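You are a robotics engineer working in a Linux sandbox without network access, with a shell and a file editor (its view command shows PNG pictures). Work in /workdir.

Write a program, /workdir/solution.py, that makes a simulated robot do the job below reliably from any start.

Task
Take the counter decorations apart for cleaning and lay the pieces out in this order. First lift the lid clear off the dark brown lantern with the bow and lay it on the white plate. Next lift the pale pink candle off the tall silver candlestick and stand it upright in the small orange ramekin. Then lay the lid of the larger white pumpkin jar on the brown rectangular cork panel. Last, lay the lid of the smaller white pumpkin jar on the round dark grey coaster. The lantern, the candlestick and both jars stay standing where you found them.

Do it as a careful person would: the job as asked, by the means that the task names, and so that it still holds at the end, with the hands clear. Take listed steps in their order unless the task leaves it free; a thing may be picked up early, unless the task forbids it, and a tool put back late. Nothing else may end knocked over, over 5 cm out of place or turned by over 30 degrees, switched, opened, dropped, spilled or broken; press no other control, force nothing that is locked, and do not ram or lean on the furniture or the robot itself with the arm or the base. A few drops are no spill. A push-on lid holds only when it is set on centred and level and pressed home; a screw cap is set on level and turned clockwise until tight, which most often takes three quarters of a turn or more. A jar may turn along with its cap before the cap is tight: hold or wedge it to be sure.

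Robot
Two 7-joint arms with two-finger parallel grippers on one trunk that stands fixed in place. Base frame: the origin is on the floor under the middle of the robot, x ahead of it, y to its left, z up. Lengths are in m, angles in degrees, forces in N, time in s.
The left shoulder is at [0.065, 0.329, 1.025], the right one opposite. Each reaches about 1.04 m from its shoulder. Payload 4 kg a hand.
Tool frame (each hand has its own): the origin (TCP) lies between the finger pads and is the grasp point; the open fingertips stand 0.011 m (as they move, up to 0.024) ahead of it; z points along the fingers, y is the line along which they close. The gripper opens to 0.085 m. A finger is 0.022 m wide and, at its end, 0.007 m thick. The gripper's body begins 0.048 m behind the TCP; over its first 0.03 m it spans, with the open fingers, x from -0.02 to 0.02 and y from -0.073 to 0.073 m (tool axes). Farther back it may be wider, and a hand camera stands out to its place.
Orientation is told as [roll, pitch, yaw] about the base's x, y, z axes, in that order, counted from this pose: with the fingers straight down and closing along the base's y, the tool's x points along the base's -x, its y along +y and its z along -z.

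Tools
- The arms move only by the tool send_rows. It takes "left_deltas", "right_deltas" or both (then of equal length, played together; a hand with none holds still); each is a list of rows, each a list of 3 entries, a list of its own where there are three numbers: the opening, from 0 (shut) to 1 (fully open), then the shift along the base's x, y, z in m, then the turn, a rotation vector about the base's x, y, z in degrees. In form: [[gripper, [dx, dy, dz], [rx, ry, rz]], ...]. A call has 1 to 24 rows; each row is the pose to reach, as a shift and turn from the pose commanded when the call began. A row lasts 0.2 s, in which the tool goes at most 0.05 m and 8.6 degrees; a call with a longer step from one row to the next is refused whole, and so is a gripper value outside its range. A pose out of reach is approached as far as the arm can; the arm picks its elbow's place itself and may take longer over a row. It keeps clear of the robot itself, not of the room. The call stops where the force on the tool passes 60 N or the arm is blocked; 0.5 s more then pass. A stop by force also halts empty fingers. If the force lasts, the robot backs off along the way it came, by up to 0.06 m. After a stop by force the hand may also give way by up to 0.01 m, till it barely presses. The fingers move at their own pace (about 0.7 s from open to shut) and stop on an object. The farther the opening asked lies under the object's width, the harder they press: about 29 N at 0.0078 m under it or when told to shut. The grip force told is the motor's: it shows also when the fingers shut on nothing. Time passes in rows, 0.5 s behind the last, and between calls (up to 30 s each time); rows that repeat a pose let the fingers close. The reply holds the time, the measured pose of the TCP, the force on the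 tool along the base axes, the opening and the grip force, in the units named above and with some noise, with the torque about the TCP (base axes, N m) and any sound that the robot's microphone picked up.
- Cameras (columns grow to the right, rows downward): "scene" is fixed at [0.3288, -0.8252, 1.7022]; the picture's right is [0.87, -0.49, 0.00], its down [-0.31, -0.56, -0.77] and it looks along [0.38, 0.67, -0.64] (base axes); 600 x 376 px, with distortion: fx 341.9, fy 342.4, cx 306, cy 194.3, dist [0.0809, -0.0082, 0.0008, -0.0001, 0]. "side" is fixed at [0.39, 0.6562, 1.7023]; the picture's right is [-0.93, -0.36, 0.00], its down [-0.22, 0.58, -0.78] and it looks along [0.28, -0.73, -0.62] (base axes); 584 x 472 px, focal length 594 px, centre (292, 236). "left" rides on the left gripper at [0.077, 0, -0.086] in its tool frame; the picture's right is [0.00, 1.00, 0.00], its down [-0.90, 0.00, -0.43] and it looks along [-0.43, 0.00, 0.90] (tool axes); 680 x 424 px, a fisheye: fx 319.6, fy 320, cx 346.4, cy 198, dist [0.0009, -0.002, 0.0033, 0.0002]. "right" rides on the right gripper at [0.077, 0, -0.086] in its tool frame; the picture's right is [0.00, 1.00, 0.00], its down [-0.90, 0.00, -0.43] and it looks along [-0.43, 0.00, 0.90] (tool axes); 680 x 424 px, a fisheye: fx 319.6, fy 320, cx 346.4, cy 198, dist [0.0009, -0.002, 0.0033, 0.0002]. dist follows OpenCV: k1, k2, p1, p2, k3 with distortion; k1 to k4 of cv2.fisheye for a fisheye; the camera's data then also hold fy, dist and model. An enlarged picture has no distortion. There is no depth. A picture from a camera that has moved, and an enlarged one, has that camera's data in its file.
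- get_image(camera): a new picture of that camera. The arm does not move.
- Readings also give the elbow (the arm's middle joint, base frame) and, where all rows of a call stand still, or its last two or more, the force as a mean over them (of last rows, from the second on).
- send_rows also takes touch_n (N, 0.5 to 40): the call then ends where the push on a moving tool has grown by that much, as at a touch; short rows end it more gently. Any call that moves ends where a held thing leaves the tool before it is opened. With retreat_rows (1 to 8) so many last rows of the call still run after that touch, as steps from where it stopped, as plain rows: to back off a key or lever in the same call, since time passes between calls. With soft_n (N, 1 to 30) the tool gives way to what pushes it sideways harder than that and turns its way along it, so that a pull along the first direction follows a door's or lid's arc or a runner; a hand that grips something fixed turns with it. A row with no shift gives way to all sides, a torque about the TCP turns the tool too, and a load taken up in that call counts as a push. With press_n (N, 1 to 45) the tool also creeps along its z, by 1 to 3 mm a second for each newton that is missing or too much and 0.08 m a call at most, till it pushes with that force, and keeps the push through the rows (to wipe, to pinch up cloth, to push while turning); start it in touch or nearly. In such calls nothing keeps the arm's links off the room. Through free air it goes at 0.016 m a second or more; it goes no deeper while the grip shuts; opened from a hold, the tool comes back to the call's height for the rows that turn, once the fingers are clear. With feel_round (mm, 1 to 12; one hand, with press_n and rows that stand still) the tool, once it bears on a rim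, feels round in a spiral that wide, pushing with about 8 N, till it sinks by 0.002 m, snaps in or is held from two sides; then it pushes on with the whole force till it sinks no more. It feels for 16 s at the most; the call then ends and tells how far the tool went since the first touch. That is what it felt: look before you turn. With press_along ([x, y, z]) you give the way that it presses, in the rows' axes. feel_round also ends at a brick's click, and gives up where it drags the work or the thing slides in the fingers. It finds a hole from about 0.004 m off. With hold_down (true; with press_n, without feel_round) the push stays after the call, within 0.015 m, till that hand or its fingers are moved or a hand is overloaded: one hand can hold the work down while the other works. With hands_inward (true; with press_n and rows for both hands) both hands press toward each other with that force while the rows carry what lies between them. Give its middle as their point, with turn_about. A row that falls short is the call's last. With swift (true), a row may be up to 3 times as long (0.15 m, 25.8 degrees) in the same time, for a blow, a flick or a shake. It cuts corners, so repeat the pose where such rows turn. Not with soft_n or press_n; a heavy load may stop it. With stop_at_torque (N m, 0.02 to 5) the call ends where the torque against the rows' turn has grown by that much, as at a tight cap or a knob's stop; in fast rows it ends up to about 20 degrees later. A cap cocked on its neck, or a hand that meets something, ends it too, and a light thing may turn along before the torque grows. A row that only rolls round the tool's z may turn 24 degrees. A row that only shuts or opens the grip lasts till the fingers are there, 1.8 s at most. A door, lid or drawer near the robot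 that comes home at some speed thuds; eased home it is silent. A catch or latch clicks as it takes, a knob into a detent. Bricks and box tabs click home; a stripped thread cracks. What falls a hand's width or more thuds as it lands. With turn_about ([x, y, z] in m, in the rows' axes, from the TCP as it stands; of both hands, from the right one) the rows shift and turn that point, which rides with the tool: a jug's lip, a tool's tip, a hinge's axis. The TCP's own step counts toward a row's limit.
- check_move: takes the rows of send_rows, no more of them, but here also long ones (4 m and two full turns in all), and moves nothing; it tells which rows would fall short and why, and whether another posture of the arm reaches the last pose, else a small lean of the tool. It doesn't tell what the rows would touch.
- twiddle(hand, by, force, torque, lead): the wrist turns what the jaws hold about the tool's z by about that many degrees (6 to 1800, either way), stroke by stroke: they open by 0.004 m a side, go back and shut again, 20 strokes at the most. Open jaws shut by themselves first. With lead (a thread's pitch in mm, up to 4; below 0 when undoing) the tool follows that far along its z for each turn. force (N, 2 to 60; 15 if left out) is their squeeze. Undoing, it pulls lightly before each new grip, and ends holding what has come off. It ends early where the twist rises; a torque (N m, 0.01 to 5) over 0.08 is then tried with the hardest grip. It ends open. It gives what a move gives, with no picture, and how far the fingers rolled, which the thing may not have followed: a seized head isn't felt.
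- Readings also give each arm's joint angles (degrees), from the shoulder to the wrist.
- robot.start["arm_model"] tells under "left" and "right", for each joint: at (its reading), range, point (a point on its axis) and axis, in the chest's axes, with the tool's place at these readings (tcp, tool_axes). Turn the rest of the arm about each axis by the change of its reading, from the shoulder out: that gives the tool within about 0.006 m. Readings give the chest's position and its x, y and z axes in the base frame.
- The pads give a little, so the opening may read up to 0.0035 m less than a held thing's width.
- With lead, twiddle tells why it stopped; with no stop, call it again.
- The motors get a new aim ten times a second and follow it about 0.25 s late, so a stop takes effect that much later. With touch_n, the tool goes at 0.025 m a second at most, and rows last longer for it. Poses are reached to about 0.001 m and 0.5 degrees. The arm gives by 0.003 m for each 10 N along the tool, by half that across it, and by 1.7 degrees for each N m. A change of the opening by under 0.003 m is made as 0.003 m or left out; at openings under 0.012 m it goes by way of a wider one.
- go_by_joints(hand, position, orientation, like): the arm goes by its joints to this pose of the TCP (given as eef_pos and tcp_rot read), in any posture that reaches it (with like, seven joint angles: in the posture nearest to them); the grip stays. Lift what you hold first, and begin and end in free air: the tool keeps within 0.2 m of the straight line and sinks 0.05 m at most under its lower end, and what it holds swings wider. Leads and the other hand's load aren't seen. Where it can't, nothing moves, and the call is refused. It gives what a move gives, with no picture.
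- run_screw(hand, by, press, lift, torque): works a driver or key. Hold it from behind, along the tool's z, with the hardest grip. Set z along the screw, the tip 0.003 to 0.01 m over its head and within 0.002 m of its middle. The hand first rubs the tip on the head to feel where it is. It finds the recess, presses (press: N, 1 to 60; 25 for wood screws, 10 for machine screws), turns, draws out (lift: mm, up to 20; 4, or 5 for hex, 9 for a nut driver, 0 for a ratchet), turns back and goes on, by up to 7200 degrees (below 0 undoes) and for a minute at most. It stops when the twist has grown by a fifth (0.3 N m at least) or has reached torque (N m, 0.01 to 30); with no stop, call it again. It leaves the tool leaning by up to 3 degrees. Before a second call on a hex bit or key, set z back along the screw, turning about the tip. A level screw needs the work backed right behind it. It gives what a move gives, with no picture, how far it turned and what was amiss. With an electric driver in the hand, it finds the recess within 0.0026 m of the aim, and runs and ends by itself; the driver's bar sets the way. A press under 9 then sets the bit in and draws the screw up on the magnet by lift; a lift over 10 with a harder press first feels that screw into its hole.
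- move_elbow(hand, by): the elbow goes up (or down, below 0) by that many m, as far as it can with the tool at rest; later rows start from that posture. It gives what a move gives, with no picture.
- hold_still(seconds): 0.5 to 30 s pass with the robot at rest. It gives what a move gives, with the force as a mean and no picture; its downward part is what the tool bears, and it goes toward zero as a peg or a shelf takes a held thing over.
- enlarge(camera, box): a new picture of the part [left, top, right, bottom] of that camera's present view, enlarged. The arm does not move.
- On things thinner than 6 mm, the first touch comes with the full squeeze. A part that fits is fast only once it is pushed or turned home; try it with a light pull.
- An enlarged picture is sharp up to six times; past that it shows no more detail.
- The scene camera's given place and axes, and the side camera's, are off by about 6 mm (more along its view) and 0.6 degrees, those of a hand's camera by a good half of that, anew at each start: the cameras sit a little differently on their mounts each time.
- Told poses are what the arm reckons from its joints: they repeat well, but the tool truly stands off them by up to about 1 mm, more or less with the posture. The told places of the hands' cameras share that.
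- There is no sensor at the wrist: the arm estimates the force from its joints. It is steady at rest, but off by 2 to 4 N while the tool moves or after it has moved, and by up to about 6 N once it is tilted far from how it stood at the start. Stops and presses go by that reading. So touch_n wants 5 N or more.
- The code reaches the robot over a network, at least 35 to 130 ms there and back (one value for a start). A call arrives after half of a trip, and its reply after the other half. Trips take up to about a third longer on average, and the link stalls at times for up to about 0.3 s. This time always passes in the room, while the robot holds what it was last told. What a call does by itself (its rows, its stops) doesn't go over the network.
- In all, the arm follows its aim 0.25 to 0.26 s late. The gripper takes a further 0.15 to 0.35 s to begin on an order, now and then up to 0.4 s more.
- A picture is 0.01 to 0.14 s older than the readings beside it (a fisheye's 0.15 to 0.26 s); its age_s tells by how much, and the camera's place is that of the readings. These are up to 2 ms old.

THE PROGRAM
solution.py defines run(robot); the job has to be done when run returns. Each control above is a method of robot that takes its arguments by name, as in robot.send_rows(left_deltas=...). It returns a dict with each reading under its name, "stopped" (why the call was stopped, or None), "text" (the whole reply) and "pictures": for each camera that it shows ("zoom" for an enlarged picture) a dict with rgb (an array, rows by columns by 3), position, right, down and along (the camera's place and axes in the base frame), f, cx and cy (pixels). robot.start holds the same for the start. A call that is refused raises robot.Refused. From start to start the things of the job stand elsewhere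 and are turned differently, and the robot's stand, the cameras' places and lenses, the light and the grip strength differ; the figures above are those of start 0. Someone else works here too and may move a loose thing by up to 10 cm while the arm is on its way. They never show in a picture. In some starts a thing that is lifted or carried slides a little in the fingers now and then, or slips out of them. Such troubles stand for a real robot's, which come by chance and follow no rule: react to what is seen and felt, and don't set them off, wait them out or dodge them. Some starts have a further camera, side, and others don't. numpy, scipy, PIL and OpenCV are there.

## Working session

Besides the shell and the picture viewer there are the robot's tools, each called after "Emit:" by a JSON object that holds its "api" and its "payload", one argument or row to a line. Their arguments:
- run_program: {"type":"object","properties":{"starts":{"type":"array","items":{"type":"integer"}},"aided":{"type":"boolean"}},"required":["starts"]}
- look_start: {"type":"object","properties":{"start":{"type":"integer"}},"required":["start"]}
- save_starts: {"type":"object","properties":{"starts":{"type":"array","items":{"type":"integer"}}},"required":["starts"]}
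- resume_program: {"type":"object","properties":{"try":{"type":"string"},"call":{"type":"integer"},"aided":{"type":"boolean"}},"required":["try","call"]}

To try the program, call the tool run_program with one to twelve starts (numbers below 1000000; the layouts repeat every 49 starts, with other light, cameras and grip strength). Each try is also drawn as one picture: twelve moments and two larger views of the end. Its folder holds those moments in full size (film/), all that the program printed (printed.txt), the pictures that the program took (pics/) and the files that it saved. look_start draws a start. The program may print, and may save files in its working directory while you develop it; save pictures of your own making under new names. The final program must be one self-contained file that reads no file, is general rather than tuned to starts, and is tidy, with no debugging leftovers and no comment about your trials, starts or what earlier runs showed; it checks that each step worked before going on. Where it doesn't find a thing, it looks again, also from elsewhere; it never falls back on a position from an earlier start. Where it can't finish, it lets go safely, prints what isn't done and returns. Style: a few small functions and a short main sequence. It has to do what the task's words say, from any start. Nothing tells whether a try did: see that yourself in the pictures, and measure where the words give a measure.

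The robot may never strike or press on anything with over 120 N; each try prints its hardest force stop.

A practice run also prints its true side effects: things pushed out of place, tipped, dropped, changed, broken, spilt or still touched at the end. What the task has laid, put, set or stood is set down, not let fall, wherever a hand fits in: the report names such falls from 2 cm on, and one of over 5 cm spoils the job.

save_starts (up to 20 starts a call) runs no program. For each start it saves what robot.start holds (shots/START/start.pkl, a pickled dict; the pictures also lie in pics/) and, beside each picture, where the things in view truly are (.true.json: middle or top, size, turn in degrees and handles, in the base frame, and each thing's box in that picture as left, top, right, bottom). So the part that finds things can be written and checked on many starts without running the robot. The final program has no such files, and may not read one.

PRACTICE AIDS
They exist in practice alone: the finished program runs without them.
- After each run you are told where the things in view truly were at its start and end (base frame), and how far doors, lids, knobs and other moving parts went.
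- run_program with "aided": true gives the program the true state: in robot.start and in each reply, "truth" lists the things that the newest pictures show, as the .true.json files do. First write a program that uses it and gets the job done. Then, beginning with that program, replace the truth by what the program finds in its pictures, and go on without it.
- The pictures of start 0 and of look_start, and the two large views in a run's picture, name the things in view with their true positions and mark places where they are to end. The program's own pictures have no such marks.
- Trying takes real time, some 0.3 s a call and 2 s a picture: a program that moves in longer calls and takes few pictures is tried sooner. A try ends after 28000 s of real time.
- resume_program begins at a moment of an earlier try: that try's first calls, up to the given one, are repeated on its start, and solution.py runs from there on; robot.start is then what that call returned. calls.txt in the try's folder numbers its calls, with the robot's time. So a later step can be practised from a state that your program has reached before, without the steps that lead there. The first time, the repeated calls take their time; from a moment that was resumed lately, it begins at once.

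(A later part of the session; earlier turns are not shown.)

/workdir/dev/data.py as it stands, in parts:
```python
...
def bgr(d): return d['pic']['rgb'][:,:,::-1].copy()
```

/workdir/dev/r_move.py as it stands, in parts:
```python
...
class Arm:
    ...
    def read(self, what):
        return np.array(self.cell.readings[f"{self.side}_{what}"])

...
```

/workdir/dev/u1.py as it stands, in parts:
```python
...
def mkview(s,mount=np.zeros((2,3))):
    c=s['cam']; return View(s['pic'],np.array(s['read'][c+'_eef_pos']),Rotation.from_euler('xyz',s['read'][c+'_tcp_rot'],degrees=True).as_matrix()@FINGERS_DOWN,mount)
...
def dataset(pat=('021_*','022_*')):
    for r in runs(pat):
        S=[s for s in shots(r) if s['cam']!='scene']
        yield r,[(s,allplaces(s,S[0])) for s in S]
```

```bash
cd /workdir/dev; cat r_see.py
```

```text
# ---------------------------------------------------------------- seeing
# Things are found by laying their outlines over the pictures at many places.

CAMERA_IN_HAND = np.array([0.077, 0.0, -0.086])
PAD, PAD_OFFSET = Shape((0.0118, 0.00275), [(0, -0.0265), (0, 0.011)]), 0.0462


def box_outline(shape, places, eye):
    """Points on a box's edges at many places, their tangents, and which of them the eye can see."""
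    (_, low), (_, high) = shape.profile
    half, middle, edges = np.r_[shape.core, (high - low) / 2], (low + high) / 2 * UP, []
    for along, one, two in (np.roll(np.eye(3), k, 0) for k in range(3)):
        count = int(np.clip(16 * (half @ along) / half.max(), 1, 10))
        edges += [(middle + half * (a + b + t * along), along, a, b) for a in (one, -one) for b in (two, -two)
                  for t in (2 * np.arange(count) + 1) / count - 1]
    points, tangents, *faces = (np.array(part) @ place_axes(places) for part in zip(*edges))
    points += places[:, None, :3]
    return points, tangents, np.any([((eye - points) * face).sum(-1) > 0 for face in faces], 0)


def round_outline(shape, places, eye):
    """The same for a turned shape: its two sides, its ribs and its rims."""
    r, z = np.array(shape.profile).T
    x, y, above = (eye - places[:, :3]).T[..., None]
    bearing, slopes = np.degrees(np.arctan2(y, x)), np.diff(r) / np.diff(z)
    horizon = np.degrees(np.arccos(np.clip((r[1:] + slopes * (above - z[1:])) / np.hypot(x, y), -1, 1)))
    length, spacing = np.r_[0, np.cumsum(np.hypot(np.diff(r), np.diff(z)))], max(z[-1], 2 * r.max()) / 12
    stations = np.arange(min(spacing, length[-1]) / 2, length[-1], spacing)
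    band, parts = np.searchsorted(length, stations) - 1, []
    radius, height = (np.interp(stations, length, column)[:, None] for column in (r, z))
    lines = [(ahead(bearing + side * horizon[:, band]), horizon[:, band] % 180 > 0) for side in (-1, 1)]
    for rib in np.linspace(0, 360, shape.ribs, endpoint=False):
        angle = places[:, 3:] + rib + 0 * stations
        lines.append((0.93 * ahead(angle), np.abs((angle - bearing + 180) % 360 - 180) < horizon[:, band] - 6))
    for out, shown in lines:
        parts.append((out * radius + height * UP, out * slopes[band, None] + UP, shown))
    for k in shape.rims:
        angle = np.linspace(-180, 180, int(2 * np.pi * r[k] / spacing) + 4, endpoint=False)
        limit = 180 + 0 * bearing if k == len(z) - 1 else horizon[:, max(k - 1, 0):k + 1].max(1, keepdims=True)
        out = ahead(bearing + angle)
        parts.append((out * r[k] + z[k] * UP, np.cross(UP, out), np.abs(angle) <= limit))
    points, tangents, shown = (np.concatenate(part, 1) for part in zip(*parts))
    return points + places[:, None, :3], tangents, shown


class View:
    """A hand camera's picture, prepared for matching: its edges' directions and its colours."""

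    def __init__(self, picture, tcp, frame, mount):
        self.picture, self.tcp, self.frame = picture, tcp, frame
        self.remount(*mount)
        tone = np.log(cv2.GaussianBlur(picture["rgb"].astype(np.float32), (0, 0), 0.9) + 20)
        gy, gx = np.gradient(tone, axis=(0, 1))
        tensor = np.dstack([(gx * gx + gy * gy).sum(2), (gy * gy - gx * gx).sum(2), -2 * (gx * gy).sum(2)])
        tensor = cv2.GaussianBlur(tensor, (0, 0), 0.8)
        self.sharp = tensor[..., 1:] / (0.5 * tensor + cv2.GaussianBlur(tensor, (0, 0), 4) + 1e-4)[..., :1]
        self.soft = 1.5 * cv2.GaussianBlur(self.sharp, (0, 0), 2)
        counter = self.sample(tone, self.project(grid((0.8, self.eye[1]), (0.3, 0.5), 0.02)[None, :, :3]))[0]
        light = counter.mean(1)
        white = np.median(counter[light >= np.median(light[light > 0])], axis=0)
        self.colour = ((tone - white) @ [[1 / 3, 1, 0], [1 / 3, -1, 1], [1 / 3, 0, -1]]).astype(np.float32)

    def remount(self, shift, turn):
        """Correct the camera's told place by a shift and by a turn about the TCP, in the tool's axes."""
        turn = Rotation.from_rotvec(self.frame @ turn).as_matrix()
        self.shift, self.eye = shift, self.tcp + turn @ (self.picture["position"] - self.tcp + self.frame @ shift)
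        self.axes = np.array([self.picture[axis] for axis in ("right", "down", "along")]) @ turn.T

    def project(self, points):
        x, y, z = np.moveaxis((points - self.eye) @ self.axes.T, -1, 0)
        r, lens = np.hypot(x, y) + 1e-9, self.picture
        angle = np.arctan2(r, z)
        gain = angle * np.polyval([*lens["dist"][::-1], 1], angle * angle) / r
        return np.stack([lens["cx"] + lens["f"] * gain * x, lens["cy"] + lens["fy"] * gain * y], -1)

    @staticmethod
    def sample(image, pixels, beyond=0):
        return cv2.remap(image, pixels.astype(np.float32), None, cv2.INTER_LINEAR, borderValue=(beyond,) * 3)

    def edge_fit(self, points, tangents, soft):
        """How well the picture's edges run along the tangents: 0 by chance, about 1 at best."""
        pixels = self.project(points)
        u, v = np.moveaxis(self.project(points + 0.002 * tangents) - pixels, -1, 0)
        a, b = np.moveaxis(self.sample(self.soft if soft else self.sharp, pixels), -1, 0)
        return (a * (u * u - v * v) + b * 2 * u * v) / (u * u + v * v + 1e-9)

    def colour_fit(self, points, colour):
        off = (self.sample(self.colour, self.project(points), beyond=9) - colour) / (0.4, 0.13, 0.13)
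        return np.exp(-0.5 * (off ** 2).sum(-1))

    def fit(self, shape, places, soft=False, bonus=0):
        """For each place, how much of a shape's outline shows, with the shape's colour inside it."""
        points, tangents, shown = (box_outline if any(shape.core) else round_outline)(shape, places, self.eye)
        inside = 0.7 * points + 0.3 * points.mean(1, keepdims=True)
        fits = (self.edge_fit(points, tangents, soft) + bonus) * (0.2 + 0.8 * self.colour_fit(inside, shape.colour))
        return (fits * shown).sum(1) / (shown.sum(1) + 1e-9)


def fit(views, shape, places, soft=False, bonus=0):
    """The mean fit in the better of the views, since the thing may be hidden in some."""
    fits = np.sort([view.fit(shape, places, soft, bonus) for view in views], 0)
    return fits[len(views) // 2 if len(views) > 2 else 0:].mean(0)


def locate(views, shape, places, spacing):
    """The place at or near one of the given ones where a shape fits best, and its fit."""
    period = 360 / shape.ribs if shape.ribs else 0 if not any(shape.core) else 180 / (1 + (shape.core[0] == shape.core[1]))
    if period:
        places = places[np.argsort(-fit(views, shape, places, True, bonus=0.5))[:300]]
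        places = np.vstack([places + (0, 0, 0, heading) for heading in np.arange(-period / 2, period / 2, 7)])
    spread = np.array([spacing, spacing, 0, 7 * bool(period)])
    rough = narrow(lambda at: -fit(views, shape, at, True), places, spread / 2, rounds=3)
    place = minimise(lambda at: -sum(view.fit(shape, at) for view in views), rough - 1.5 * spread, rough + 1.5 * spread)
    return place, fit(views, shape, place[None])[0]


def camera_shift(views):
    """How far a camera sits off its told place, as seen from the pads of the open fingers."""
    def cost(shifts, soft):
        total = 0
        for y in (-PAD_OFFSET, PAD_OFFSET):
            points, tangents, shown = box_outline(PAD, np.c_[(0, y, 0) - shifts, 0 * shifts[:, 0]], CAMERA_IN_HAND)
            for view in views:
                total -= (view.edge_fit(view.tcp + points @ view.frame.T, tangents @ view.frame.T, soft) * shown).mean(1)
        return total
    rough = minimise(lambda shifts: cost(shifts, True), [-0.01] * 3, [0.01] * 3, count=800)
    return minimise(lambda shifts: cost(shifts, False), rough - 0.002, rough + 0.002)


def camera_turns(cameras, landmarks):
    """The small turns of the cameras that make all their views agree on where the landmarks lie."""
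    sightings = []
    for k, (shape, place) in enumerate(landmarks):
        for view in sum(cameras, []):
            seen, quality = locate([view], shape, grid(place, 0.012, 0.006), 0.004)
            if quality > shape.least:
                sightings.append((view, k, view.project(seen[:3])))

    def errors(guess):
        turns, spots = guess[:6].reshape(2, 3), guess[6:].reshape(-1, 2)
        for views, turn in zip(cameras, turns):
            for view in views:
                view.remount(view.shift, turn)
        return np.concatenate([40 * guess[:6]] + [view.project(np.r_[spots[k], COUNTER]) - at for view, k, at in sightings])
    guess = np.concatenate([np.zeros(6)] + [place[:2] for _, place in landmarks])
    return least_squares(errors, guess, loss="soft_l1", f_scale=0.5).x[:6].reshape(2, 3)
```

```bash
cd /workdir/dev; cat r_move.py
```

```text
# ---------------------------------------------------------------- moving
# Moves are tried out on a model of the arm and of the counter before they are sent.

FINGERS_DOWN = np.diag([-1.0, 1.0, -1.0])
FULL_OPENING = 0.085
ELBOW_UP = [45, -35, 15, 105, 35, 55, -35]
HAND_BALLS = [(0, 0, z, 0.039) for z in np.arange(-0.09, -0.25, -0.03)] + [
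    (0, 0, -0.275, 0.048), (0, 0, -0.309, 0.052), (-0.04, 0, -0.103, 0.022),
    (0.075, 0, -0.095, 0.021), (0.052, -0.027, -0.148, 0.023), (0.052, 0.027, -0.148, 0.023)]


def room_distance(points, counter, places):
    """Distance of points from the robot's mast, the furniture and the things on the counter."""
    x, y, z = points.T
    from_wall = COUNTER_TOP.core[0] - (points - counter[:3]) @ ahead(counter[3])
    from_mast = np.hypot(x + 0.05, y)
    known = [place[1] for place in places.values()]
    unexplored = np.minimum(max(known) - y, y - min(known)) + 0.1
    gap = np.min([outside(from_mast - 0.035, z - 1.6), outside(from_mast - 0.12, np.abs(z - 1.55) - 0.05),
                  outside(from_wall - 2 * COUNTER_TOP.core[0], z - COUNTER), from_wall - 0.02,
                  outside(from_wall - 2 * COUNTER_TOP.core[0], unexplored, z - COUNTER - 0.12),
                  outside(from_wall - CABINET_DEPTH, CABINET_UNDERSIDE - z)], 0)
    solids = [(THINGS[name], place) for name, place in places.items()]
    solids += [(shape, shifted(places[name], offset * ahead(places[name][3])))
               for name, (shape, offset) in FITTINGS.items() if name in places]
    for shape, place in solids:
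        radius, top = np.max(shape.profile, 0) + (np.hypot(*shape.core) + 0.12, place[2] + 0.12)
        near = (z < top) & ((x - place[0]) ** 2 + (y - place[1]) ** 2 < radius ** 2)
        gap[near] = np.minimum(gap[near], solid_distance(points[near], shape, place))
    return gap


class Arm:
    """One arm: its readings, its camera, a model of its links, and its moves."""

    def __init__(self, cell, side):
        self.cell, self.side = cell, side
        self.opening, self.load, self.mount = FULL_OPENING, np.zeros((0, 4)), np.zeros((2, 3))
        start = cell.robot.start
        model, chest = start["arm_model"][side], np.array(start["chest axes"])
        self.zero, self.limits = np.radians(model["at"]), np.radians(model["range"])
        self.points = np.array(model["point"] + [model["tcp"]]) @ chest + start["chest position"]
        self.axes = np.array(model["axis"]) @ chest
        self.tool = (np.array(model["tool_axes"]) @ chest).T

    def read(self, what):
        return np.array(self.cell.readings[f"{self.side}_{what}"])

    @property
    def frame(self):
        return Rotation.from_euler("xyz", self.read("tcp_rot"), degrees=True).as_matrix() @ FINGERS_DOWN

    @property
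    def pose(self):
        _, y, z = self.frame.T
        heading = np.degrees(np.arctan2(y[0], -y[1]))
        return np.r_[self.read("eef_pos"), heading, np.degrees(np.arctan2(z @ ahead(heading), -z[2]))]

    def look(self):
        """A picture, once the hand has been still for longer than the picture's age."""
        self.cell.call("hold_still", seconds=0.5)
        picture = self.cell.call("get_image", camera=self.side)["pictures"][self.side]
        return View(picture, self.read("eef_pos"), self.frame, self.mount)

    def chain(self, joints):
        """Joint points (with the TCP last), joint axes and tool axes for many postures."""
        turn, points, axes = np.eye(3)[None], [np.tile(self.points[0], (len(joints), 1))], []
        for j, axis in enumerate(self.axes):
            turn = turn @ Rotation.from_rotvec(np.outer(joints[:, j] - self.zero[j], axis)).as_matrix()
            axes.append(turn @ axis)
            points.append(points[-1] + turn @ (self.points[j + 1] - self.points[j]))
        return np.stack(points, 1), np.stack(axes, 1), turn @ self.tool

    def track(self, joints, poses, steps):
        """Follow poses by the least motion of the joints, as the controller does."""
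        wanted = tool_axes(poses)
        for k in range(steps + 1):
            points, axes, tool = self.chain(joints)
            turn = Rotation.from_matrix(wanted @ tool.transpose(0, 2, 1)).as_rotvec()
            error = np.hstack([poses[:, :3] - points[:, 7], 0.3 * turn])
            if k == steps:
                return joints, points, np.linalg.norm(error, axis=1)
            lever = np.concatenate([np.cross(axes, points[:, 7:] - points[:, :7]), 0.3 * axes], 2)
            step = (lever @ np.linalg.solve(lever.transpose(0, 2, 1) @ lever + 2e-4 * np.eye(6), error[..., None]))[..., 0]
            joints = np.clip(joints + step / np.maximum(1, np.abs(step).max(1, keepdims=True) / 0.4), *self.limits.T)

    def balls(self, poses, points):
        """Centres and radii of balls that cover the links, the hand and its load."""
        half = self.opening / 2
        fingers = [(0, side * y, z, r) for side in (-1, 1) for y, z, r in (
            (half + 0.005, 0.012, 0.012), (half + 0.006, -0.008, 0.012), (half + 0.012, -0.032, 0.021),
            (half / 2 + 0.031, -0.058, 0.02), (0.046, -0.08, 0.02))]
        hand = np.vstack([HAND_BALLS, fingers, self.load])
        links = polyline(points[:, [1, 3, 5]], 6)[:, 3:-1]
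        centres = poses[:, None, :3] + hand[:, :3] @ tool_axes(poses).transpose(0, 2, 1)
        return np.hstack([links, centres]), np.r_[np.full(links.shape[1], 0.05), hand[:, 3]]

    def risk(self, paths, skip=None):
        """For each path a cost for nearness and strain, and its least clearance (below 0 if out of reach)."""
        joints, cost, least = np.tile(np.radians(self.read("joint angles")), (len(paths), 1)), 0, 1
        for poses in arc(self.pose, paths[:, :1], np.zeros((2, 5)), 6).transpose(1, 0, 2)[1:]:
            joints = self.track(joints, poses, 2)[0]
        for poses in paths.transpose(1, 0, 2):
            joints, points, miss = self.track(joints, poses, 3)
            centres, radii = self.balls(poses, points)
            gaps = self.cell.distance(centres, self, skip) - radii
            slack = np.minimum(joints - self.limits[:, 0], self.limits[:, 1] - joints)
            cost = cost + np.exp(-np.maximum(gaps, -0.03) / 0.008).sum(1) + np.exp(-slack / 0.08).sum(1) + miss * 1000
            least = np.minimum(least, np.where(miss < 0.004, gaps.min(1), -miss))
        return cost, least

    def choose(self, legs, ranges, price, skip=None):
        """The parameters within ranges for which legs gives the safest and cheapest move."""
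        for _ in range(2):
            best = minimise(lambda params: self.risk(polyline(legs(params)), skip)[0] + price(params), *zip(*ranges))[None]
            if self.risk(polyline(legs(best)), skip)[1][0] > 0:
                return best
        raise Trouble(f"there is no room for the {self.side} hand")

    def travel(self, goal):
        """Go to a pose along a curve that keeps clear of everything known."""
        start = self.pose
        count = int(np.max(np.abs(goal - start) / (0.02, 0.02, 0.02, 5, 5))) + 6
        most = np.tile([0.25, 0.25, 0.25, 40, 8 if len(self.load) else 30], 2)
        allowed = min(0, self.risk(start[None, None])[1][0] - 0.002)

        def cost(bends):
            return self.risk(arc(start, goal, bends.reshape(-1, 2, 5), count))[0] + 0.3 * ((bends / most) ** 2).sum(1)
        for effort in (64, 128, 256):
            bends = np.zeros(10) if cost(np.zeros((1, 10)))[0] < 0.3 else minimise(cost, -most, most, effort, rounds=7)
            path = arc(start, goal, bends.reshape(2, 5), count)
            if self.risk(path[None])[1][0] > allowed:
                return self.follow(path, 0.03)
            most = 1.3 * most
        raise Trouble(f"there is no clear way for the {self.side} arm")

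    def follow(self, path, stride, **options):
        """Send a path as rows of that length; tell whether it ended at an asked-for touch."""
        steps = np.diff(path, axis=0)
        work = np.maximum(np.linalg.norm(steps[:, :3], axis=1) / stride, np.hypot(*steps[:, 3:].T) / 7)
        work = np.r_[0, np.cumsum(work + 1e-6)]
        at = np.linspace(0, work[-1], int(work[-1]) + 2)[1:]
        path = np.stack([np.interp(at, work, column) for column in path.T], 1)
        for poses in np.array_split(path, (len(path) + 23) // 24):
            turns = Rotation.from_matrix(tool_axes(poses) @ self.frame.T).as_rotvec(degrees=True)
            stopped = self.send(poses[:, :3] - self.read("eef_pos"), turns, **options)
            if stopped and "touch_n" in options:
                return True
            if stopped or np.linalg.norm(self.read("eef_pos") - poses[-1, :3]) > 0.008:
                raise Trouble(f"the {self.side} arm fell short: {stopped or 'out of reach'}")
        return False

    def send(self, shifts, turns, **options):
        rows = [[self.opening / FULL_OPENING, list(map(float, s)), list(map(float, t))] for s, t in zip(shifts, turns)]
        return self.cell.call("send_rows", **{self.side + "_deltas": rows}, **options)["stopped"]

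    def go(self, goal, stride=0.02, **options):
        return self.follow(np.array([self.pose, goal]), stride, **options)

    def set_opening(self, opening):
        self.opening = opening
        self.send([(0, 0, 0)], [(0, 0, 0)])

    def take_posture(self, pose):
        """Go by the joints to a pose in free air, with the elbow up and outward."""
        angles = Rotation.from_matrix(tool_axes(pose) @ FINGERS_DOWN).as_euler("xyz", degrees=True)
        self.cell.call("go_by_joints", hand=self.side, position=pose[:3].tolist(), orientation=angles.tolist(), like=ELBOW_UP)
```

```bash
cd /workdir/dev; cat r_job.py; echo ------------; cat p_job0.py
```

```text
# ---------------------------------------------------------------- knowing where things are

MIRROR = {"left": np.array([1, 1, 1, 1, 1]), "right": np.array([1, -1, 1, -1, 1])}
REST = np.array([0.3, 0.33, 1.3, 0, 60])
SURVEY = np.array([[0.33, 0.32, 1.45, -10, 54], [0.3, 0.52, 1.3, -12, 62], [0.32, 0.08, 1.28, -6, 64]])
LANDMARKS = ("cork panel", "plate", "coaster")


class Cell:
    """The robot with its newest readings, and where things were last seen."""

    def __init__(self, robot):
        self.robot, self.readings = robot, dict(robot.start)
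        self.counter, self.places = None, {}
        self.arms = {side: Arm(self, side) for side in MIRROR}

    def call(self, control, **arguments):
        try:
            reply = getattr(self.robot, control)(**arguments)
        except self.robot.Refused as refusal:
            raise Trouble(f"{control} was refused: {refusal}") from None
        self.readings.update(reply)
        return reply

    def other(self, arm):
        return self.arms["left" if arm.side == "right" else "right"]

    def distance(self, points, arm, skip=None):
        """Distance of points from all that an arm could hit, its fellow included."""
        flat, other = points.reshape(-1, 3), self.other(arm)
        joints = other.chain(np.radians(other.read("joint angles"))[None])[0]
        fellow = cdist(flat, polyline(joints[0, [1, 3, 5, 7]], 5)).min(1) - 0.09
        places = {name: place for name, place in self.places.items() if name != skip}
        return np.minimum(room_distance(flat, self.counter, places), fellow).reshape(points.shape[:-1])

    def room_for(self, name, places):
        """Those places where a thing could stand; a piece is raised on to the seat that is there."""
        free = np.abs((places - self.counter)[:, :3] @ ahead(self.counter[3])) < COUNTER_TOP.core[0]
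        for other, place in self.places.items():
            shape = THINGS[other]
            over = core_distance(places[:, :3], shape, place) <= np.max(shape.profile, 0)[0]
            if name in PIECES and shape.seat:
                places[over, 2] = COUNTER + shape.seat
            elif other != name and (name in PIECES or other not in PIECES):
                free &= ~over
        return places[free]

    def find(self, name, views, around, reach):
        """Look for a thing round a point; note its place and say so if the views show it."""
        spacing = 0.016 * min(np.linalg.norm(view.eye - around[:3]) for view in views)
        places = self.room_for(name, grid(around, reach, spacing))
        place, quality = locate(views, THINGS[name], places, spacing) if len(places) else (None, 0)
        if quality > THINGS[name].least:
            self.places[name] = place
        return quality > THINGS[name].least


def calibrate(cell, cameras):
    """Learn how the cameras sit on their mounts, and where the counter is."""
    views = sum(cameras, [])
    for arm, own in zip(cell.arms.values(), cameras):
        arm.mount[0] = camera_shift(own)
        for view in own:
            view.remount(*arm.mount)
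    cell.counter = minimise(lambda at: -fit(views, COUNTER_TOP, at, True), (0.6, 0, COUNTER, -15), (1.1, 0, COUNTER, 15), 800)
    landmarks = [(THINGS[name], cell.places[name]) for name in LANDMARKS if cell.find(name, views, cell.counter, (0.35, 0.8))]
    for arm, own, turn in zip(cell.arms.values(), cameras, camera_turns(cameras, landmarks)):
        arm.mount[1] = turn
        for view in own:
            view.remount(*arm.mount)


def survey(cell, steps):
    """Look over the whole counter from six sides, and for the pieces still to be moved on their homes."""
    cameras = []
    for arm in cell.arms.values():
        arm.set_opening(FULL_OPENING)
        arm.take_posture(REST * MIRROR[arm.side])
    for arm in cell.arms.values():
        cameras.append([])
        for pose in SURVEY * MIRROR[arm.side]:
            arm.go(pose, 0.045)
            cameras[-1].append(arm.look())
        arm.go(REST * MIRROR[arm.side], 0.045)
    if cell.counter is None:
        calibrate(cell, cameras)
    for name in THINGS:
        if name not in PIECES:
            cell.find(name, sum(cameras, []), cell.counter, (0.35, 0.85))
    for step in steps:
        if step.home in cell.places and step.piece not in cell.lost:
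            cell.find(step.piece, sum(cameras, []), cell.places[step.home], 0.015)


------------
# ---------------------------------------------------------------- the job

Step = namedtuple("Step", "piece home target side seat tilts corner opening widths lean play")
STEPS = [
    Step("lantern lid", "lantern", "plate", "left", 0.012, (24, 34), (-0.002, 0.0385), 0.06, (0.036, 0.047), 0, 0.002),
    Step("candle", "candlestick", "ramekin", "right", 0.004, (76, 90), (0.0225, 0.051), 0.06, (0.014, 0.032), 10, 0.008),
    Step("large lid", "large jar", "cork panel", "right", 0.015, (55, 70), (0.011, 0.039), 0.055, (0.018, 0.028), 0, 0.01),
    Step("small lid", "small jar", "coaster", "right", 0.007, (50, 70), (0.011, 0.039), 0.055, (0.018, 0.028), 0, 0.002),
]
REST = {"left": np.array([0.3, 0.33, 1.3, 0, 60]), "right": np.array([0.3, -0.33, 1.3, 0, 60])}
PARTS = {"lantern": ("bow", -0.068), "lantern lid": ("knob", 0)}


class Cell:
    """The robot with its newest readings, and where things are known to stand."""

    def __init__(self, robot):
        self.robot, self.readings = robot, dict(robot.start)
        self.edge, self.places = None, {}
        self.arms = {side: Arm(self, side) for side in REST}

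    def call(self, control, **arguments):
        try:
            reply = getattr(self.robot, control)(**arguments)
        except self.robot.Refused as refusal:
            raise Trouble(f"{control} was refused: {refusal}") from None
        self.readings.update(reply)
        WATCH(self, control, arguments, reply)
        return reply

    def other(self, arm):
        return self.arms["left" if arm.side == "right" else "right"]

    def distance(self, points, arm, skip=()):
        """Distance of points from all that an arm could hit, its fellow included."""
        places = {name: place for name, place in self.places.items() if name not in skip}
        for name, (part, offset) in PARTS.items():
            if name in places:
                places[part] = shifted(places[name], offset * ahead(places[name][3]))
        flat, other = points.reshape(-1, 3), self.other(arm)
        joints = other.chain(np.radians(other.read("joint angles"))[None])[0]
        fellow = cdist(flat, polyline(joints[0, [1, 3, 5, 7]], 5)).min(1) - 0.09
        return np.minimum(room_distance(flat, self.edge, places), fellow).reshape(points.shape[:-1])


def look_at(arm, point, elevations=(35, 75), ranges=(0.28, 0.5), headings=(-100, 100)):
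    """Bring a hand's camera to a clear view of a point."""
    def legs(params):
        heading, elevation, distance = params.T
        pose = np.c_[np.tile(point, (len(params), 1)), heading, 104 - elevation]
        sight = tool_axes(np.c_[pose[:, :4], 90 - elevation])[..., 2]
        return shifted(pose, -distance[:, None] * sight - tool_axes(pose) @ CAMERA_IN_HAND)[:, None]

    def price(params):
        pose = legs(params)[:, 0]
        camera = pose[:, :3] + tool_axes(pose) @ CAMERA_IN_HAND
        share = np.linspace(0.2, 0.9, 12)[:, None]
        gaps = arm.cell.distance(point + share * (camera[:, None] - point), arm) + 0.0
        return np.exp(-gaps / 0.02).sum(1) + params[:, 2]
    low, high = zip(headings, elevations, ranges)
    arm.travel(arm.choose(legs, low, high, price=price)[0])


def grip_poses(step, place, heading, tilt):
    """Poses that put the pads' lowest corner where the piece is to be gripped."""
    pose = np.stack(np.broadcast_arrays(*place[:3], heading, tilt), -1)
    return shifted(pose, step.corner[0] * ahead(heading) + step.corner[1] * UP - tool_axes(pose) @ (-0.011, 0, 0.023))


def pick(cell, step, arm):
    def legs(params):
        grip = grip_poses(step, cell.places[step.piece], *params.T)
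        back = 0.07 * UP if step.tilts[1] < 45 else 0.02 * UP - 0.09 * tool_axes(grip)[..., 2]
        return np.stack([shifted(grip, back), grip, shifted(grip, 0.03 * UP)], 1)
    arm.set_opening(step.opening)
    skip = (step.piece, step.home)
    entry, grip, lifted = arm.choose(legs, (-70, step.tilts[0]), (70, step.tilts[1]), (step.piece,), lambda p: (p[:, 0] / 60) ** 2)
    arm.travel(entry)
    SHOT(cell, arm.side, 'entry ' + step.piece, step.piece)
    SYNC(cell)
    place = cell.places[step.piece]
    entry, grip2, lifted = legs(grip[None, 3:])[0]
    if np.linalg.norm(grip2 - grip) > 0.01:
        raise Trouble(f"the {step.piece} has moved")
    arm.go(grip2, 0.012)
    arm.set_opening(0)
    shape = SHAPES[step.piece]
    turn = ahead(np.arange(0, 360, 22.5))
    outline = shape.profile[0][0] * turn + np.clip(turn * 0.085, -shape.core[0], shape.core[0])
    points = np.vstack([[0, 0, 0], outline @ [ahead(place[3]), ahead(place[3] + 90), UP]]) + place[:3]
    foot = (place[:3] - arm.read("eef_pos")) @ arm.frame
    arm.load = np.c_[(points + 0.012 * UP - arm.read("eef_pos")) @ arm.frame, np.full(len(points), 0.004)]
    del cell.places[step.piece]
    arm.go(shifted(lifted, (0.016 if step.piece == 'lantern lid' else 0) * ahead(0.)), 0.008)
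    check_grip(step, arm)
    return foot, grip[4]


def check_grip(step, arm):
    if not step.widths[0] < arm.read("width") < step.widths[1]:
        raise Trouble(f"the {step.piece} is not in the fingers")


def put(cell, step, arm, foot, tilt):
    watcher = cell.other(arm)

    def legs(params):
        heading, lean, dx, dy, slope = params.T
        seat = cell.places[step.target][:3] + np.c_[dx, dy, 0 * dx + step.seat]
        pose = np.c_[seat, heading, tilt + lean]
        down = shifted(pose, -tool_axes(pose) @ foot)
        hover = shifted(down, (SHAPES[step.target].profile[-1][1] + 0.02) * UP)
        return np.stack([shifted(hover, -0.13 * tool_axes(np.c_[pose[:, :4], slope])[..., 2]), hover, down], 1)
    play, lean = step.play, step.lean + 1e-3

    def price(p):
        return (p[:, 0] / 90) ** 2 + (p[:, 1] / lean) ** 2 + (p[:, 2:4] ** 2).sum(1) / play ** 2 + (p[:, 4] / 90) ** 2
    planned = cell.places[step.target]
    entry, hover, down = arm.choose(legs, (-90, -lean, -play, -play, 0), (90, lean, play, play, 80), (step.target,), price)
    arm.travel(entry)
    check_grip(step, arm)
    SHOT(cell, arm.side, 'carry ' + step.piece)
    look_at(watcher, planned[:3] + (step.seat + 0.03) * UP)
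    SHOT(cell, watcher.side, 'watch entry ' + step.target, step.target)
    SHOT(cell, 'scene', 'watch entry ' + step.target)
    for goal in (hover, shifted(down, 0.012 * UP)):
        SYNC(cell)
        if np.linalg.norm(cell.places[step.target][:2] - planned[:2]) > 0.005:
            arm.go(entry)
            rest(watcher)
            return False
        arm.go(goal)
        check_grip(step, arm)
        if goal is hover:
            SHOT(cell, watcher.side, 'watch hover ' + step.target, step.target)
    arm.go(shifted(down, -0.012 * UP), 0.0012, touch_n=5)
    DEBUG('touch', arm.side, arm.pose - down)
    arm.set_opening(float(arm.read("width")) + 0.018)
    arm.load = arm.load[:0]
    arm.follow(np.array([arm.pose, hover, entry]), 0.015)
    SHOT(cell, watcher.side, 'watch done ' + step.target, step.piece)
    SHOT(cell, arm.side, 'own done ' + step.target, step.piece)
    SYNC(cell)
    rest(watcher)
    return True


def rest(arm):
    if np.abs(arm.pose - REST[arm.side]).max() > 1 or np.abs(arm.pose - REST[arm.side])[:3].max() > 0.01:
        arm.travel(REST[arm.side])
        arm.take_posture(REST[arm.side])


def run(robot):
    cell = Cell(robot)
    SYNC(cell)
    for arm in cell.arms.values():
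        arm.take_posture(REST[arm.side])
    for arm in cell.arms.values():
        sign = 1 if arm.side == 'left' else -1
        for pose in ([0.3, 0.52 * sign, 1.3, -12 * sign, 62], [0.3, 0.08 * sign, 1.3, 0, 62]):
            arm.go(np.array(pose), 0.045)
            SHOT(cell, arm.side, 'survey')
        arm.go(REST[arm.side], 0.045)
    SHOT(cell, 'scene', 'survey')
    for step in STEPS:
        arm = cell.arms[step.side]
        for attempt in range(3):
            try:
                SYNC(cell)
                hold = pick(cell, step, arm)
                while not put(cell, step, arm, *hold):
                    print('target moved')
                rest(arm)
                break
            except Trouble as trouble:
                print('TROUBLE', trouble)
                AFTER(cell, step, arm)
                if 'moved' not in str(trouble):
                    if arm.read('width') > 0.005 and len(arm.load): return
                    arm.load = arm.load[:0]
                    arm.set_opening(0.05)
                    try:
                        rest(cell.other(arm)); rest(arm)
                    except Trouble as t:
                        print('TROUBLE2', t); return
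                    break
    SHOT(cell, 'scene', 'end'); SHOT(cell, 'left', 'end'); SHOT(cell, 'right', 'end')
```

```bash
cd /workdir/dev; cat p_aid.py; echo -----------; cat fake.py; echo -----------; cat tab.py; echo ----------; cat u1.py; echo ---------; cat u3.py; echo ---------; cat data.py; ls; ls /workdir /workdir/runs | head -80
```

```text
# ---- development aids
import pickle, time
from scipy.spatial.distance import cdist
np.set_printoptions(precision=4, suppress=True, linewidth=200)
NAMES = {'lantern lid': 'lantern lid', 'side plate': 'plate', 'mauve cone candle': 'candle', 'orange ramekin': 'ramekin', 'large pumpkin jar lid': 'large lid',
         'small pumpkin jar lid': 'small lid', 'blistered cork panel': 'cork panel', 'slate coaster': 'coaster', 'silver candlestick': 'candlestick',
         'brown candle lantern': 'lantern', 'large pumpkin jar': 'large jar', 'small pumpkin jar': 'small jar'}
LOG = open('log.txt', 'w', buffering=1)
_print = print
def print(*a): _print(*a, file=LOG)
TRUE, SHOTS, STATE = {}, [], {'n': 0}
def note_truth(reply):
    for t in reply.get('truth', []):
        n = NAMES.get(t['name'])
        if n:
            TRUE[n] = np.r_[t['centre'][:2], t['foot_top_z'][0], t['yaw'] + (90 if 'lantern' in n else 0), t['tilt'], t['centre'][2]]
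            if n == 'lantern': TRUE[n][:2] += 0.008 * ahead(TRUE[n][3])[:2]
def WATCH(cell, control, arguments, reply):
    STATE['n'] += 1
    old = dict(TRUE); note_truth(reply)
    held = STATE.get('held')
    for a in cell.arms.values():
        if len(a.load):
            n = ([s.piece for s in STEPS if s.piece not in cell.places] + [0])[0]
            if n in TRUE:
                rel = np.r_[(np.r_[TRUE[n][:2], TRUE[n][5]] - a.read('eef_pos')) @ a.frame]
                if held is None or np.abs(rel - held).max() > 0.0025:
                    print('  HOLD', STATE['n'], reply.get('clock'), n, rel, 'tilt', TRUE[n][4], 'w', a.read('width'), 'tcp', a.pose); STATE['held'] = rel
                old.pop(n, None)
    for n in old:
        if np.abs(old[n][:3] - TRUE[n][:3]).max() > 0.0025:
            print('  MOVED', STATE['n'], reply.get('clock'), control, n, old[n], '->', TRUE[n], 'L', cell.arms['left'].pose, 'R', cell.arms['right'].pose)
    extra = [l for l in reply['text'].split('\n') if any(k in l for k in ('sound', 'heard', 'left the', 'thud', 'slip'))]
    if extra: print('  SOUND', STATE['n'], extra)
def SYNC(cell):
    if cell.edge is None:
        note_truth(cell.robot.start); L = TRUE['lantern lid'][:2].copy()
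        cell.edge = np.r_[L[0] - 0.14, 0, COUNTER, 0]
        for n, o in {'green vase': (.342, .017), 'storage jar': (.2, .208), 'yellow vase': (.31, -.73), 'basket': (.01, -.84), 'books': (0, .56), 'large jar': (.26, -.33), 'small jar': (.23, -.545), 'lantern': (0, 0), 'candlestick': (0, .17)}.items():
            cell.places[n] = np.r_[L + o, COUNTER, 0]; TRUE.setdefault(n, np.r_[cell.places[n], 0, 0])
    carrying = any(len(a.load) for a in cell.arms.values())
    for n, t in TRUE.items():
        if n in cell.places or not carrying: cell.places[n] = t[:4].copy()
def DEBUG(kind, side, *a):
    if kind == 'rows':
        pose, want, r = a
        if r['stopped'] or np.abs(pose - want)[:3].max() > 0.002: print('  rows', STATE['n'], side, pose, want, r[side + '_joint angles'], str(r['stopped'])[:90])
    elif kind == 'choose': print(kind, STATE['n'], side, a[0][-1], 'gap %.3f' % a[1], 'cpu %.0f' % time.process_time())
    elif kind == 'travel': print(kind, STATE['n'], side, a[0], 'gap %.3f' % a[1], 'cpu %.0f' % time.process_time())
    else: print(kind, STATE['n'], side, *a)
def keep(cell, pic, cam, tag):
    pic = dict(pic); pic['png'] = cv2.imencode('.png', pic.pop('rgb'))[1]
    SHOTS.append(dict(cam=cam, tag=tag, pic=pic, true=dict(TRUE), read={k: v for k, v in cell.readings.items() if k.startswith(('left_', 'right_'))}))
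    pickle.dump(SHOTS[-1], open('shot_%02d.pkl' % len(SHOTS), 'wb'))
def SHOT(cell, cam, tag, name=None):
    pic = cell.call('get_image', camera=cam)['pictures'][cam]
    keep(cell, pic, cam, tag)
def AFTER(cell, step, arm):
    cell.call('hold_still', seconds=2)
    for cam in ('scene', 'left', 'right'): SHOT(cell, cam, 'after trouble')
    print('after', step.piece, TRUE[step.piece])
-----------
"""Kinematic stand-in for the robot, to test the planner offline."""
import sys, pickle; sys.path.insert(0,'/workdir/dev')
import numpy as np
from tab import truth as tr
def load(files):
    g={}; exec(''.join(open('/workdir/dev/'+f).read() for f in files),g); return g
class Fake:
    class Refused(Exception): pass
    def __init__(s,g,n,move=None):
        s.g=g; s.start=pickle.load(open(f'/workdir/shots/{n}/start.pkl','rb')); s.T=tr(n)
        if move: move(s.T)
        s.start['truth']=[t for t in s.T.values() if 'size' in t]
        class C: robot=s
        s.arms={k:g['Arm'](C,k) for k in('left','right')}; s.r={k:v for k,v in s.start.items() if k.startswith(('left_','right_'))}; s.held=None
    def reply(s): return dict(s.r,stopped=None,text='',truth=[t for t in s.T.values() if 'size' in t],pictures={})
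    def setq(s,side,q):
        Rot=s.g['Rotation']; P,A,R=s.arms[side].chain(q); s.r[side+'_joint angles']=np.degrees(q[0]); s.r[side+'_eef_pos']=P[0,7]
        s.r[side+'_tcp_rot']=Rot.from_matrix(R[0]@s.g['FINGERS_DOWN']).as_euler('xyz',degrees=True)
    def pose(s,p,R):
        h=np.degrees(np.arctan2(R[0,1],-R[1,1])); return np.r_[p,h,np.degrees(np.arctan2(R[:,2]@s.g['ahead'](h),-R[2,2]))][None]
    def go_by_joints(s,hand,position,orientation,like):
        R=s.g['Rotation'].from_euler('xyz',orientation,degrees=True).as_matrix()@s.g['FINGERS_DOWN']
        s.setq(hand,s.arms[hand].track(np.radians([like]),s.pose(position,R),30)[0]); return s.reply()
    def send_rows(s,touch_n=None,**k):
        Rot=s.g['Rotation']; (side,rows),=k.items(); side=side[:-7]
        p=np.array(s.r[side+'_eef_pos']); R=Rot.from_euler('xyz',s.r[side+'_tcp_rot'],degrees=True).as_matrix()@s.g['FINGERS_DOWN']; q=np.radians([s.r[side+'_joint angles']])
        if touch_n: rows=rows[:len(rows)//2]
        for g,d,t in rows:
            q=s.arms[side].track(q,s.pose(p+d,Rot.from_rotvec(t,degrees=True).as_matrix()@R),4)[0]
        s.setq(side,q); p2=s.r[side+'_eef_pos']
        if g>0: s.r[side+'_width']=g*0.085; s.held=s.held if s.held and s.held[0]!=side else None
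        elif not s.held:
            n=min((n for n in s.T if n.endswith(('lid','candle')) and 'size' in s.T[n]),key=lambda n:np.linalg.norm(s.T[n]['centre']-p2))
            s.held=(side,n,(s.T[n]['centre']-p2)@R); s.r[side+'_width']=0.0417 if 'lantern' in n else 0.023
        if s.held and s.held[0]==side:
            t=s.T[s.held[1]]; c=p2+s.arms[side].chain(q)[2][0]@s.held[2]; t['centre']=c; t['foot_top_z']=[c[2]-t['size'][2]/2,0]
        return dict(s.reply(),stopped='touch' if touch_n else None)
    def hold_still(s,seconds): return s.reply()
if __name__=='__main__':
    for n in map(int,sys.argv[1:]):
        g=load(['p_head.py','p_move.py','p_job0.py','p_aid.py']); g['SHOT']=lambda *a:None
        print('== start',n); g['run'](Fake(g,n))
-----------
import json,glob,pickle,os,numpy as np
def truth(s):
    T={}
    for f in glob.glob(f'/workdir/shots/{s}/pics/*.true.json'):
        for t in json.load(open(f))['things']:
            T[t['name']]=t
    return T
if __name__=='__main__':
    S=sorted(int(x) for x in os.listdir('shots'))
    names=set()
    for s in S: names|=set(truth(s))
    for n in sorted(names):
        if 'catalogue' in n: continue
        print(n)
        for s in S:
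            t=truth(s).get(n)
            if t: print('  ',s,t['centre'],t['size'],t['yaw'],t['foot_top_z'],{k:v for k,v in t.items() if k not in('name','centre','size','yaw','tilt','foot_top_z','box')} or '')
----------
import sys,time; sys.path.insert(0,'/workdir/dev')
from data import *; from mont import mont
np.set_printoptions(precision=3,suppress=True,linewidth=180)
for f in ('r_head.py','r_see.py'): exec(open('/workdir/dev/'+f).read())
FINGERS_DOWN=np.diag([-1.,1,-1])
def mkview(s,mount=np.zeros((2,3))):
    c=s['cam']; return View(s['pic'],np.array(s['read'][c+'_eef_pos']),Rotation.from_euler('xyz',s['read'][c+'_tcp_rot'],degrees=True).as_matrix()@FINGERS_DOWN,mount)
def allplaces(s,first):
    T={k:v[:4].copy() for k,v in s['true'].items()}; L=first['true']['lantern lid'][:2]
    for n,o in dict(CLUT,**{'large jar':(.26,-.33),'small jar':(.23,-.545),'lantern':(0,0),'candlestick':(0,.17),'green vase':(.35,.03),'storage jar':(.19,.205)}).items(): T[n]=np.r_[L+o,COUNTER,0]
    return T
def dataset(pat=('021_*','022_*')):
    for r in runs(pat):
        S=[s for s in shots(r) if s['cam']!='scene']
        yield r,[(s,allplaces(s,S[0])) for s in S]
---------
exec(open('u1.py').read())
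PIECES=('lantern lid','candle','large lid','small lid'); HOME=dict(zip(PIECES,('lantern','candlestick','large jar','small jar')))
exec(open('r_move.py').read()); exec(open('r_job.py').read().split('# ---------------------------------------------------------------- the job')[0])
_loc=locate; LAST={}
def locate(views,shape,places,sp):
    p,q=_loc(views,shape,places,sp); LAST.update(p=p,q=q)
    if len(places)>500: LAST['q2']=_loc(views,shape,places[np.linalg.norm(places[:,:2]-p[:2],axis=1)>0.13],sp)[1]
    else: LAST['q2']=0
    return p,q
R={}
for r,D in dataset():
    V=[mkview(s) for s,T in D]; T=D[-1][1]
    class robot: start=pickle.load(open('/workdir/shots/0/start.pkl','rb'))
    cell=Cell(robot); t=time.time(); calibrate(cell,[V[:3],V[3:]]); print(r[-8:],(cell.counter-(T['lantern'][0]+.165,0,0,0))*(1e3,1,1,1),fit(V,COUNTER_TOP,cell.counter[None],True).round(2),'%.0fs'%(time.time()-t),flush=True)
    for n in THINGS:
        t=time.time(); ok=cell.find(n,V,*((cell.places[HOME[n]],.015) if n in PIECES else (cell.counter,(.35,.85))))
        R.setdefault(n,[]).append([LAST['q']*100,LAST['q2']*100,*(LAST['p']-T[n])[:2]*1e3,time.time()-t])
for n,a in R.items():
    a=np.array(a); print('%-12s'%n,' | '.join(' '.join('%3.0f'%x for x in a[:,k]) for k in range(4)),'t %.1f'%a[:,4].mean())
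---------
import glob, pickle, cv2, numpy as np, re, os
CLUT={'green vase': (.342, .017), 'storage jar': (.2, .208), 'yellow vase': (.31, -.73), 'basket': (.01, -.84), 'books': (0, .56)}
def runs(pat=('007_*','009_*')):
    return [d for p in pat for d in sorted(glob.glob('/workdir/runs/'+p))]
def shots(run):
    out=[]
    for f in sorted(glob.glob(run+'/shot_*.pkl')):
        d=pickle.load(open(f,'rb')); d['pic']['rgb']=cv2.imdecode(d['pic'].pop('png'),1); d['file']=f
        for k in ('position','right','down','along','dist'):
            if k in d['pic']: d['pic'][k]=np.array(d['pic'][k],float)
        out.append(d)
    return out
def bgr(d): return d['pic']['rgb'][:,:,::-1].copy()
base.py
cab.py
calib.pkl
data.py
e1.py
e2.py
e3.py
fake.py
feas.py
geo.py
kin.py
log.txt
m1.png
m2.png
m3.png
mont.py
mounts.pkl
p_aid.py
p_head.py
p_job0.py
p_move.py
probe2.pkl
q_head.py
q_see.py
r_head.py
r_job.py
r_move.py
r_see.py
t1.py
t10.py
t11.py
t12.py
t13.py
t14.py
t15.py
t2.py
t3.py
t4.py
t5.py
t6.py
t7.py
t8.py
t9.py
tab.py
tab.txt
tab2.py
u1.py
u2.py
u3.py
v1.py
v2.py
vis.py
/workdir:
dev
pics
runs
shots
solution.py
start0

/workdir/runs:
003_start0
003_start2
004_start2
005_start2
006_start3
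007_start0
007_start21
007_start5
008_start21
009_start50
009_start51
009_start52
009_start53
009_start55
009_start56
009_start57
009_start58
009_start59
009_start60
009_start61
009_start62
010_start53
011_start21
011_start51
011_start53
011_start55
011_start59
012_start55
013_start59
014_start53
014_start55
014_start59
014_start62
015_start53
016_start53
016_start55
016_start59
016_start62
017_start0
017_start21
017_start5
017_start50
017_start53
017_start56
017_start58
017_start61
017_start63
017_start65
017_start67
017_start70
018_start0
019_start0
020_start0
021_start0
022_start21
022_start5
022_start50
022_start53
022_start56
022_start58
022_start61
022_start63
```

View /workdir/start0/pics/000_scene.png

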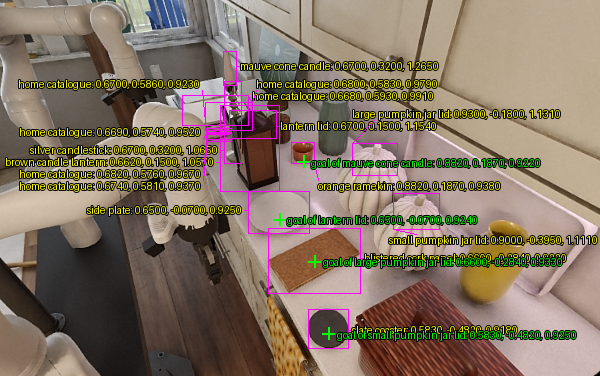

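```bash
cd /workdir/dev; cat mont.py; cat > u4.py <<'E'
exec(open('u1.py').read())
ims=[]
for k,(r,D) in enumerate(dataset()):
    if k not in (0,3): continue
    for s,T in D:
        v=mkview(s); im=bgr(s)
        ims.append(im)
m=np.vstack([np.hstack(ims[i:i+3]) for i in range(0,6,3)])
cv2.imwrite('m1.png',m)
E
python3 u4.py
```

```text
import sys, cv2, numpy as np
def mont(files, cols, out, w=None, labels=None):
    ims=[cv2.imread(f) if isinstance(f,str) else f for f in files]
    if w: ims=[cv2.resize(i,(w,int(i.shape[0]*w/i.shape[1])),interpolation=cv2.INTER_AREA if i.shape[1]>w else cv2.INTER_CUBIC) for i in ims]
    H=max(i.shape[0] for i in ims); W=max(i.shape[1] for i in ims)
    rows=(len(ims)+cols-1)//cols
    M=np.zeros((rows*H,cols*W,3),np.uint8)
    for k,i in enumerate(ims):
        M[k//cols*H:k//cols*H+i.shape[0],k%cols*W:k%cols*W+i.shape[1]]=i
        if labels: cv2.putText(M,str(labels[k]),(k%cols*W+4,k//cols*H+16),0,0.55,(0,255,0),2)
    cv2.imwrite(out,M)
if __name__=='__main__':
    out=sys.argv[1]; cols=int(sys.argv[2]); w=int(sys.argv[3]); f=sys.argv[4:]
    mont(f,cols,out,w or None,labels=[x.split('/')[-1][:-4] if 'shots' not in x else x.split('/')[1] for x in f])
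```

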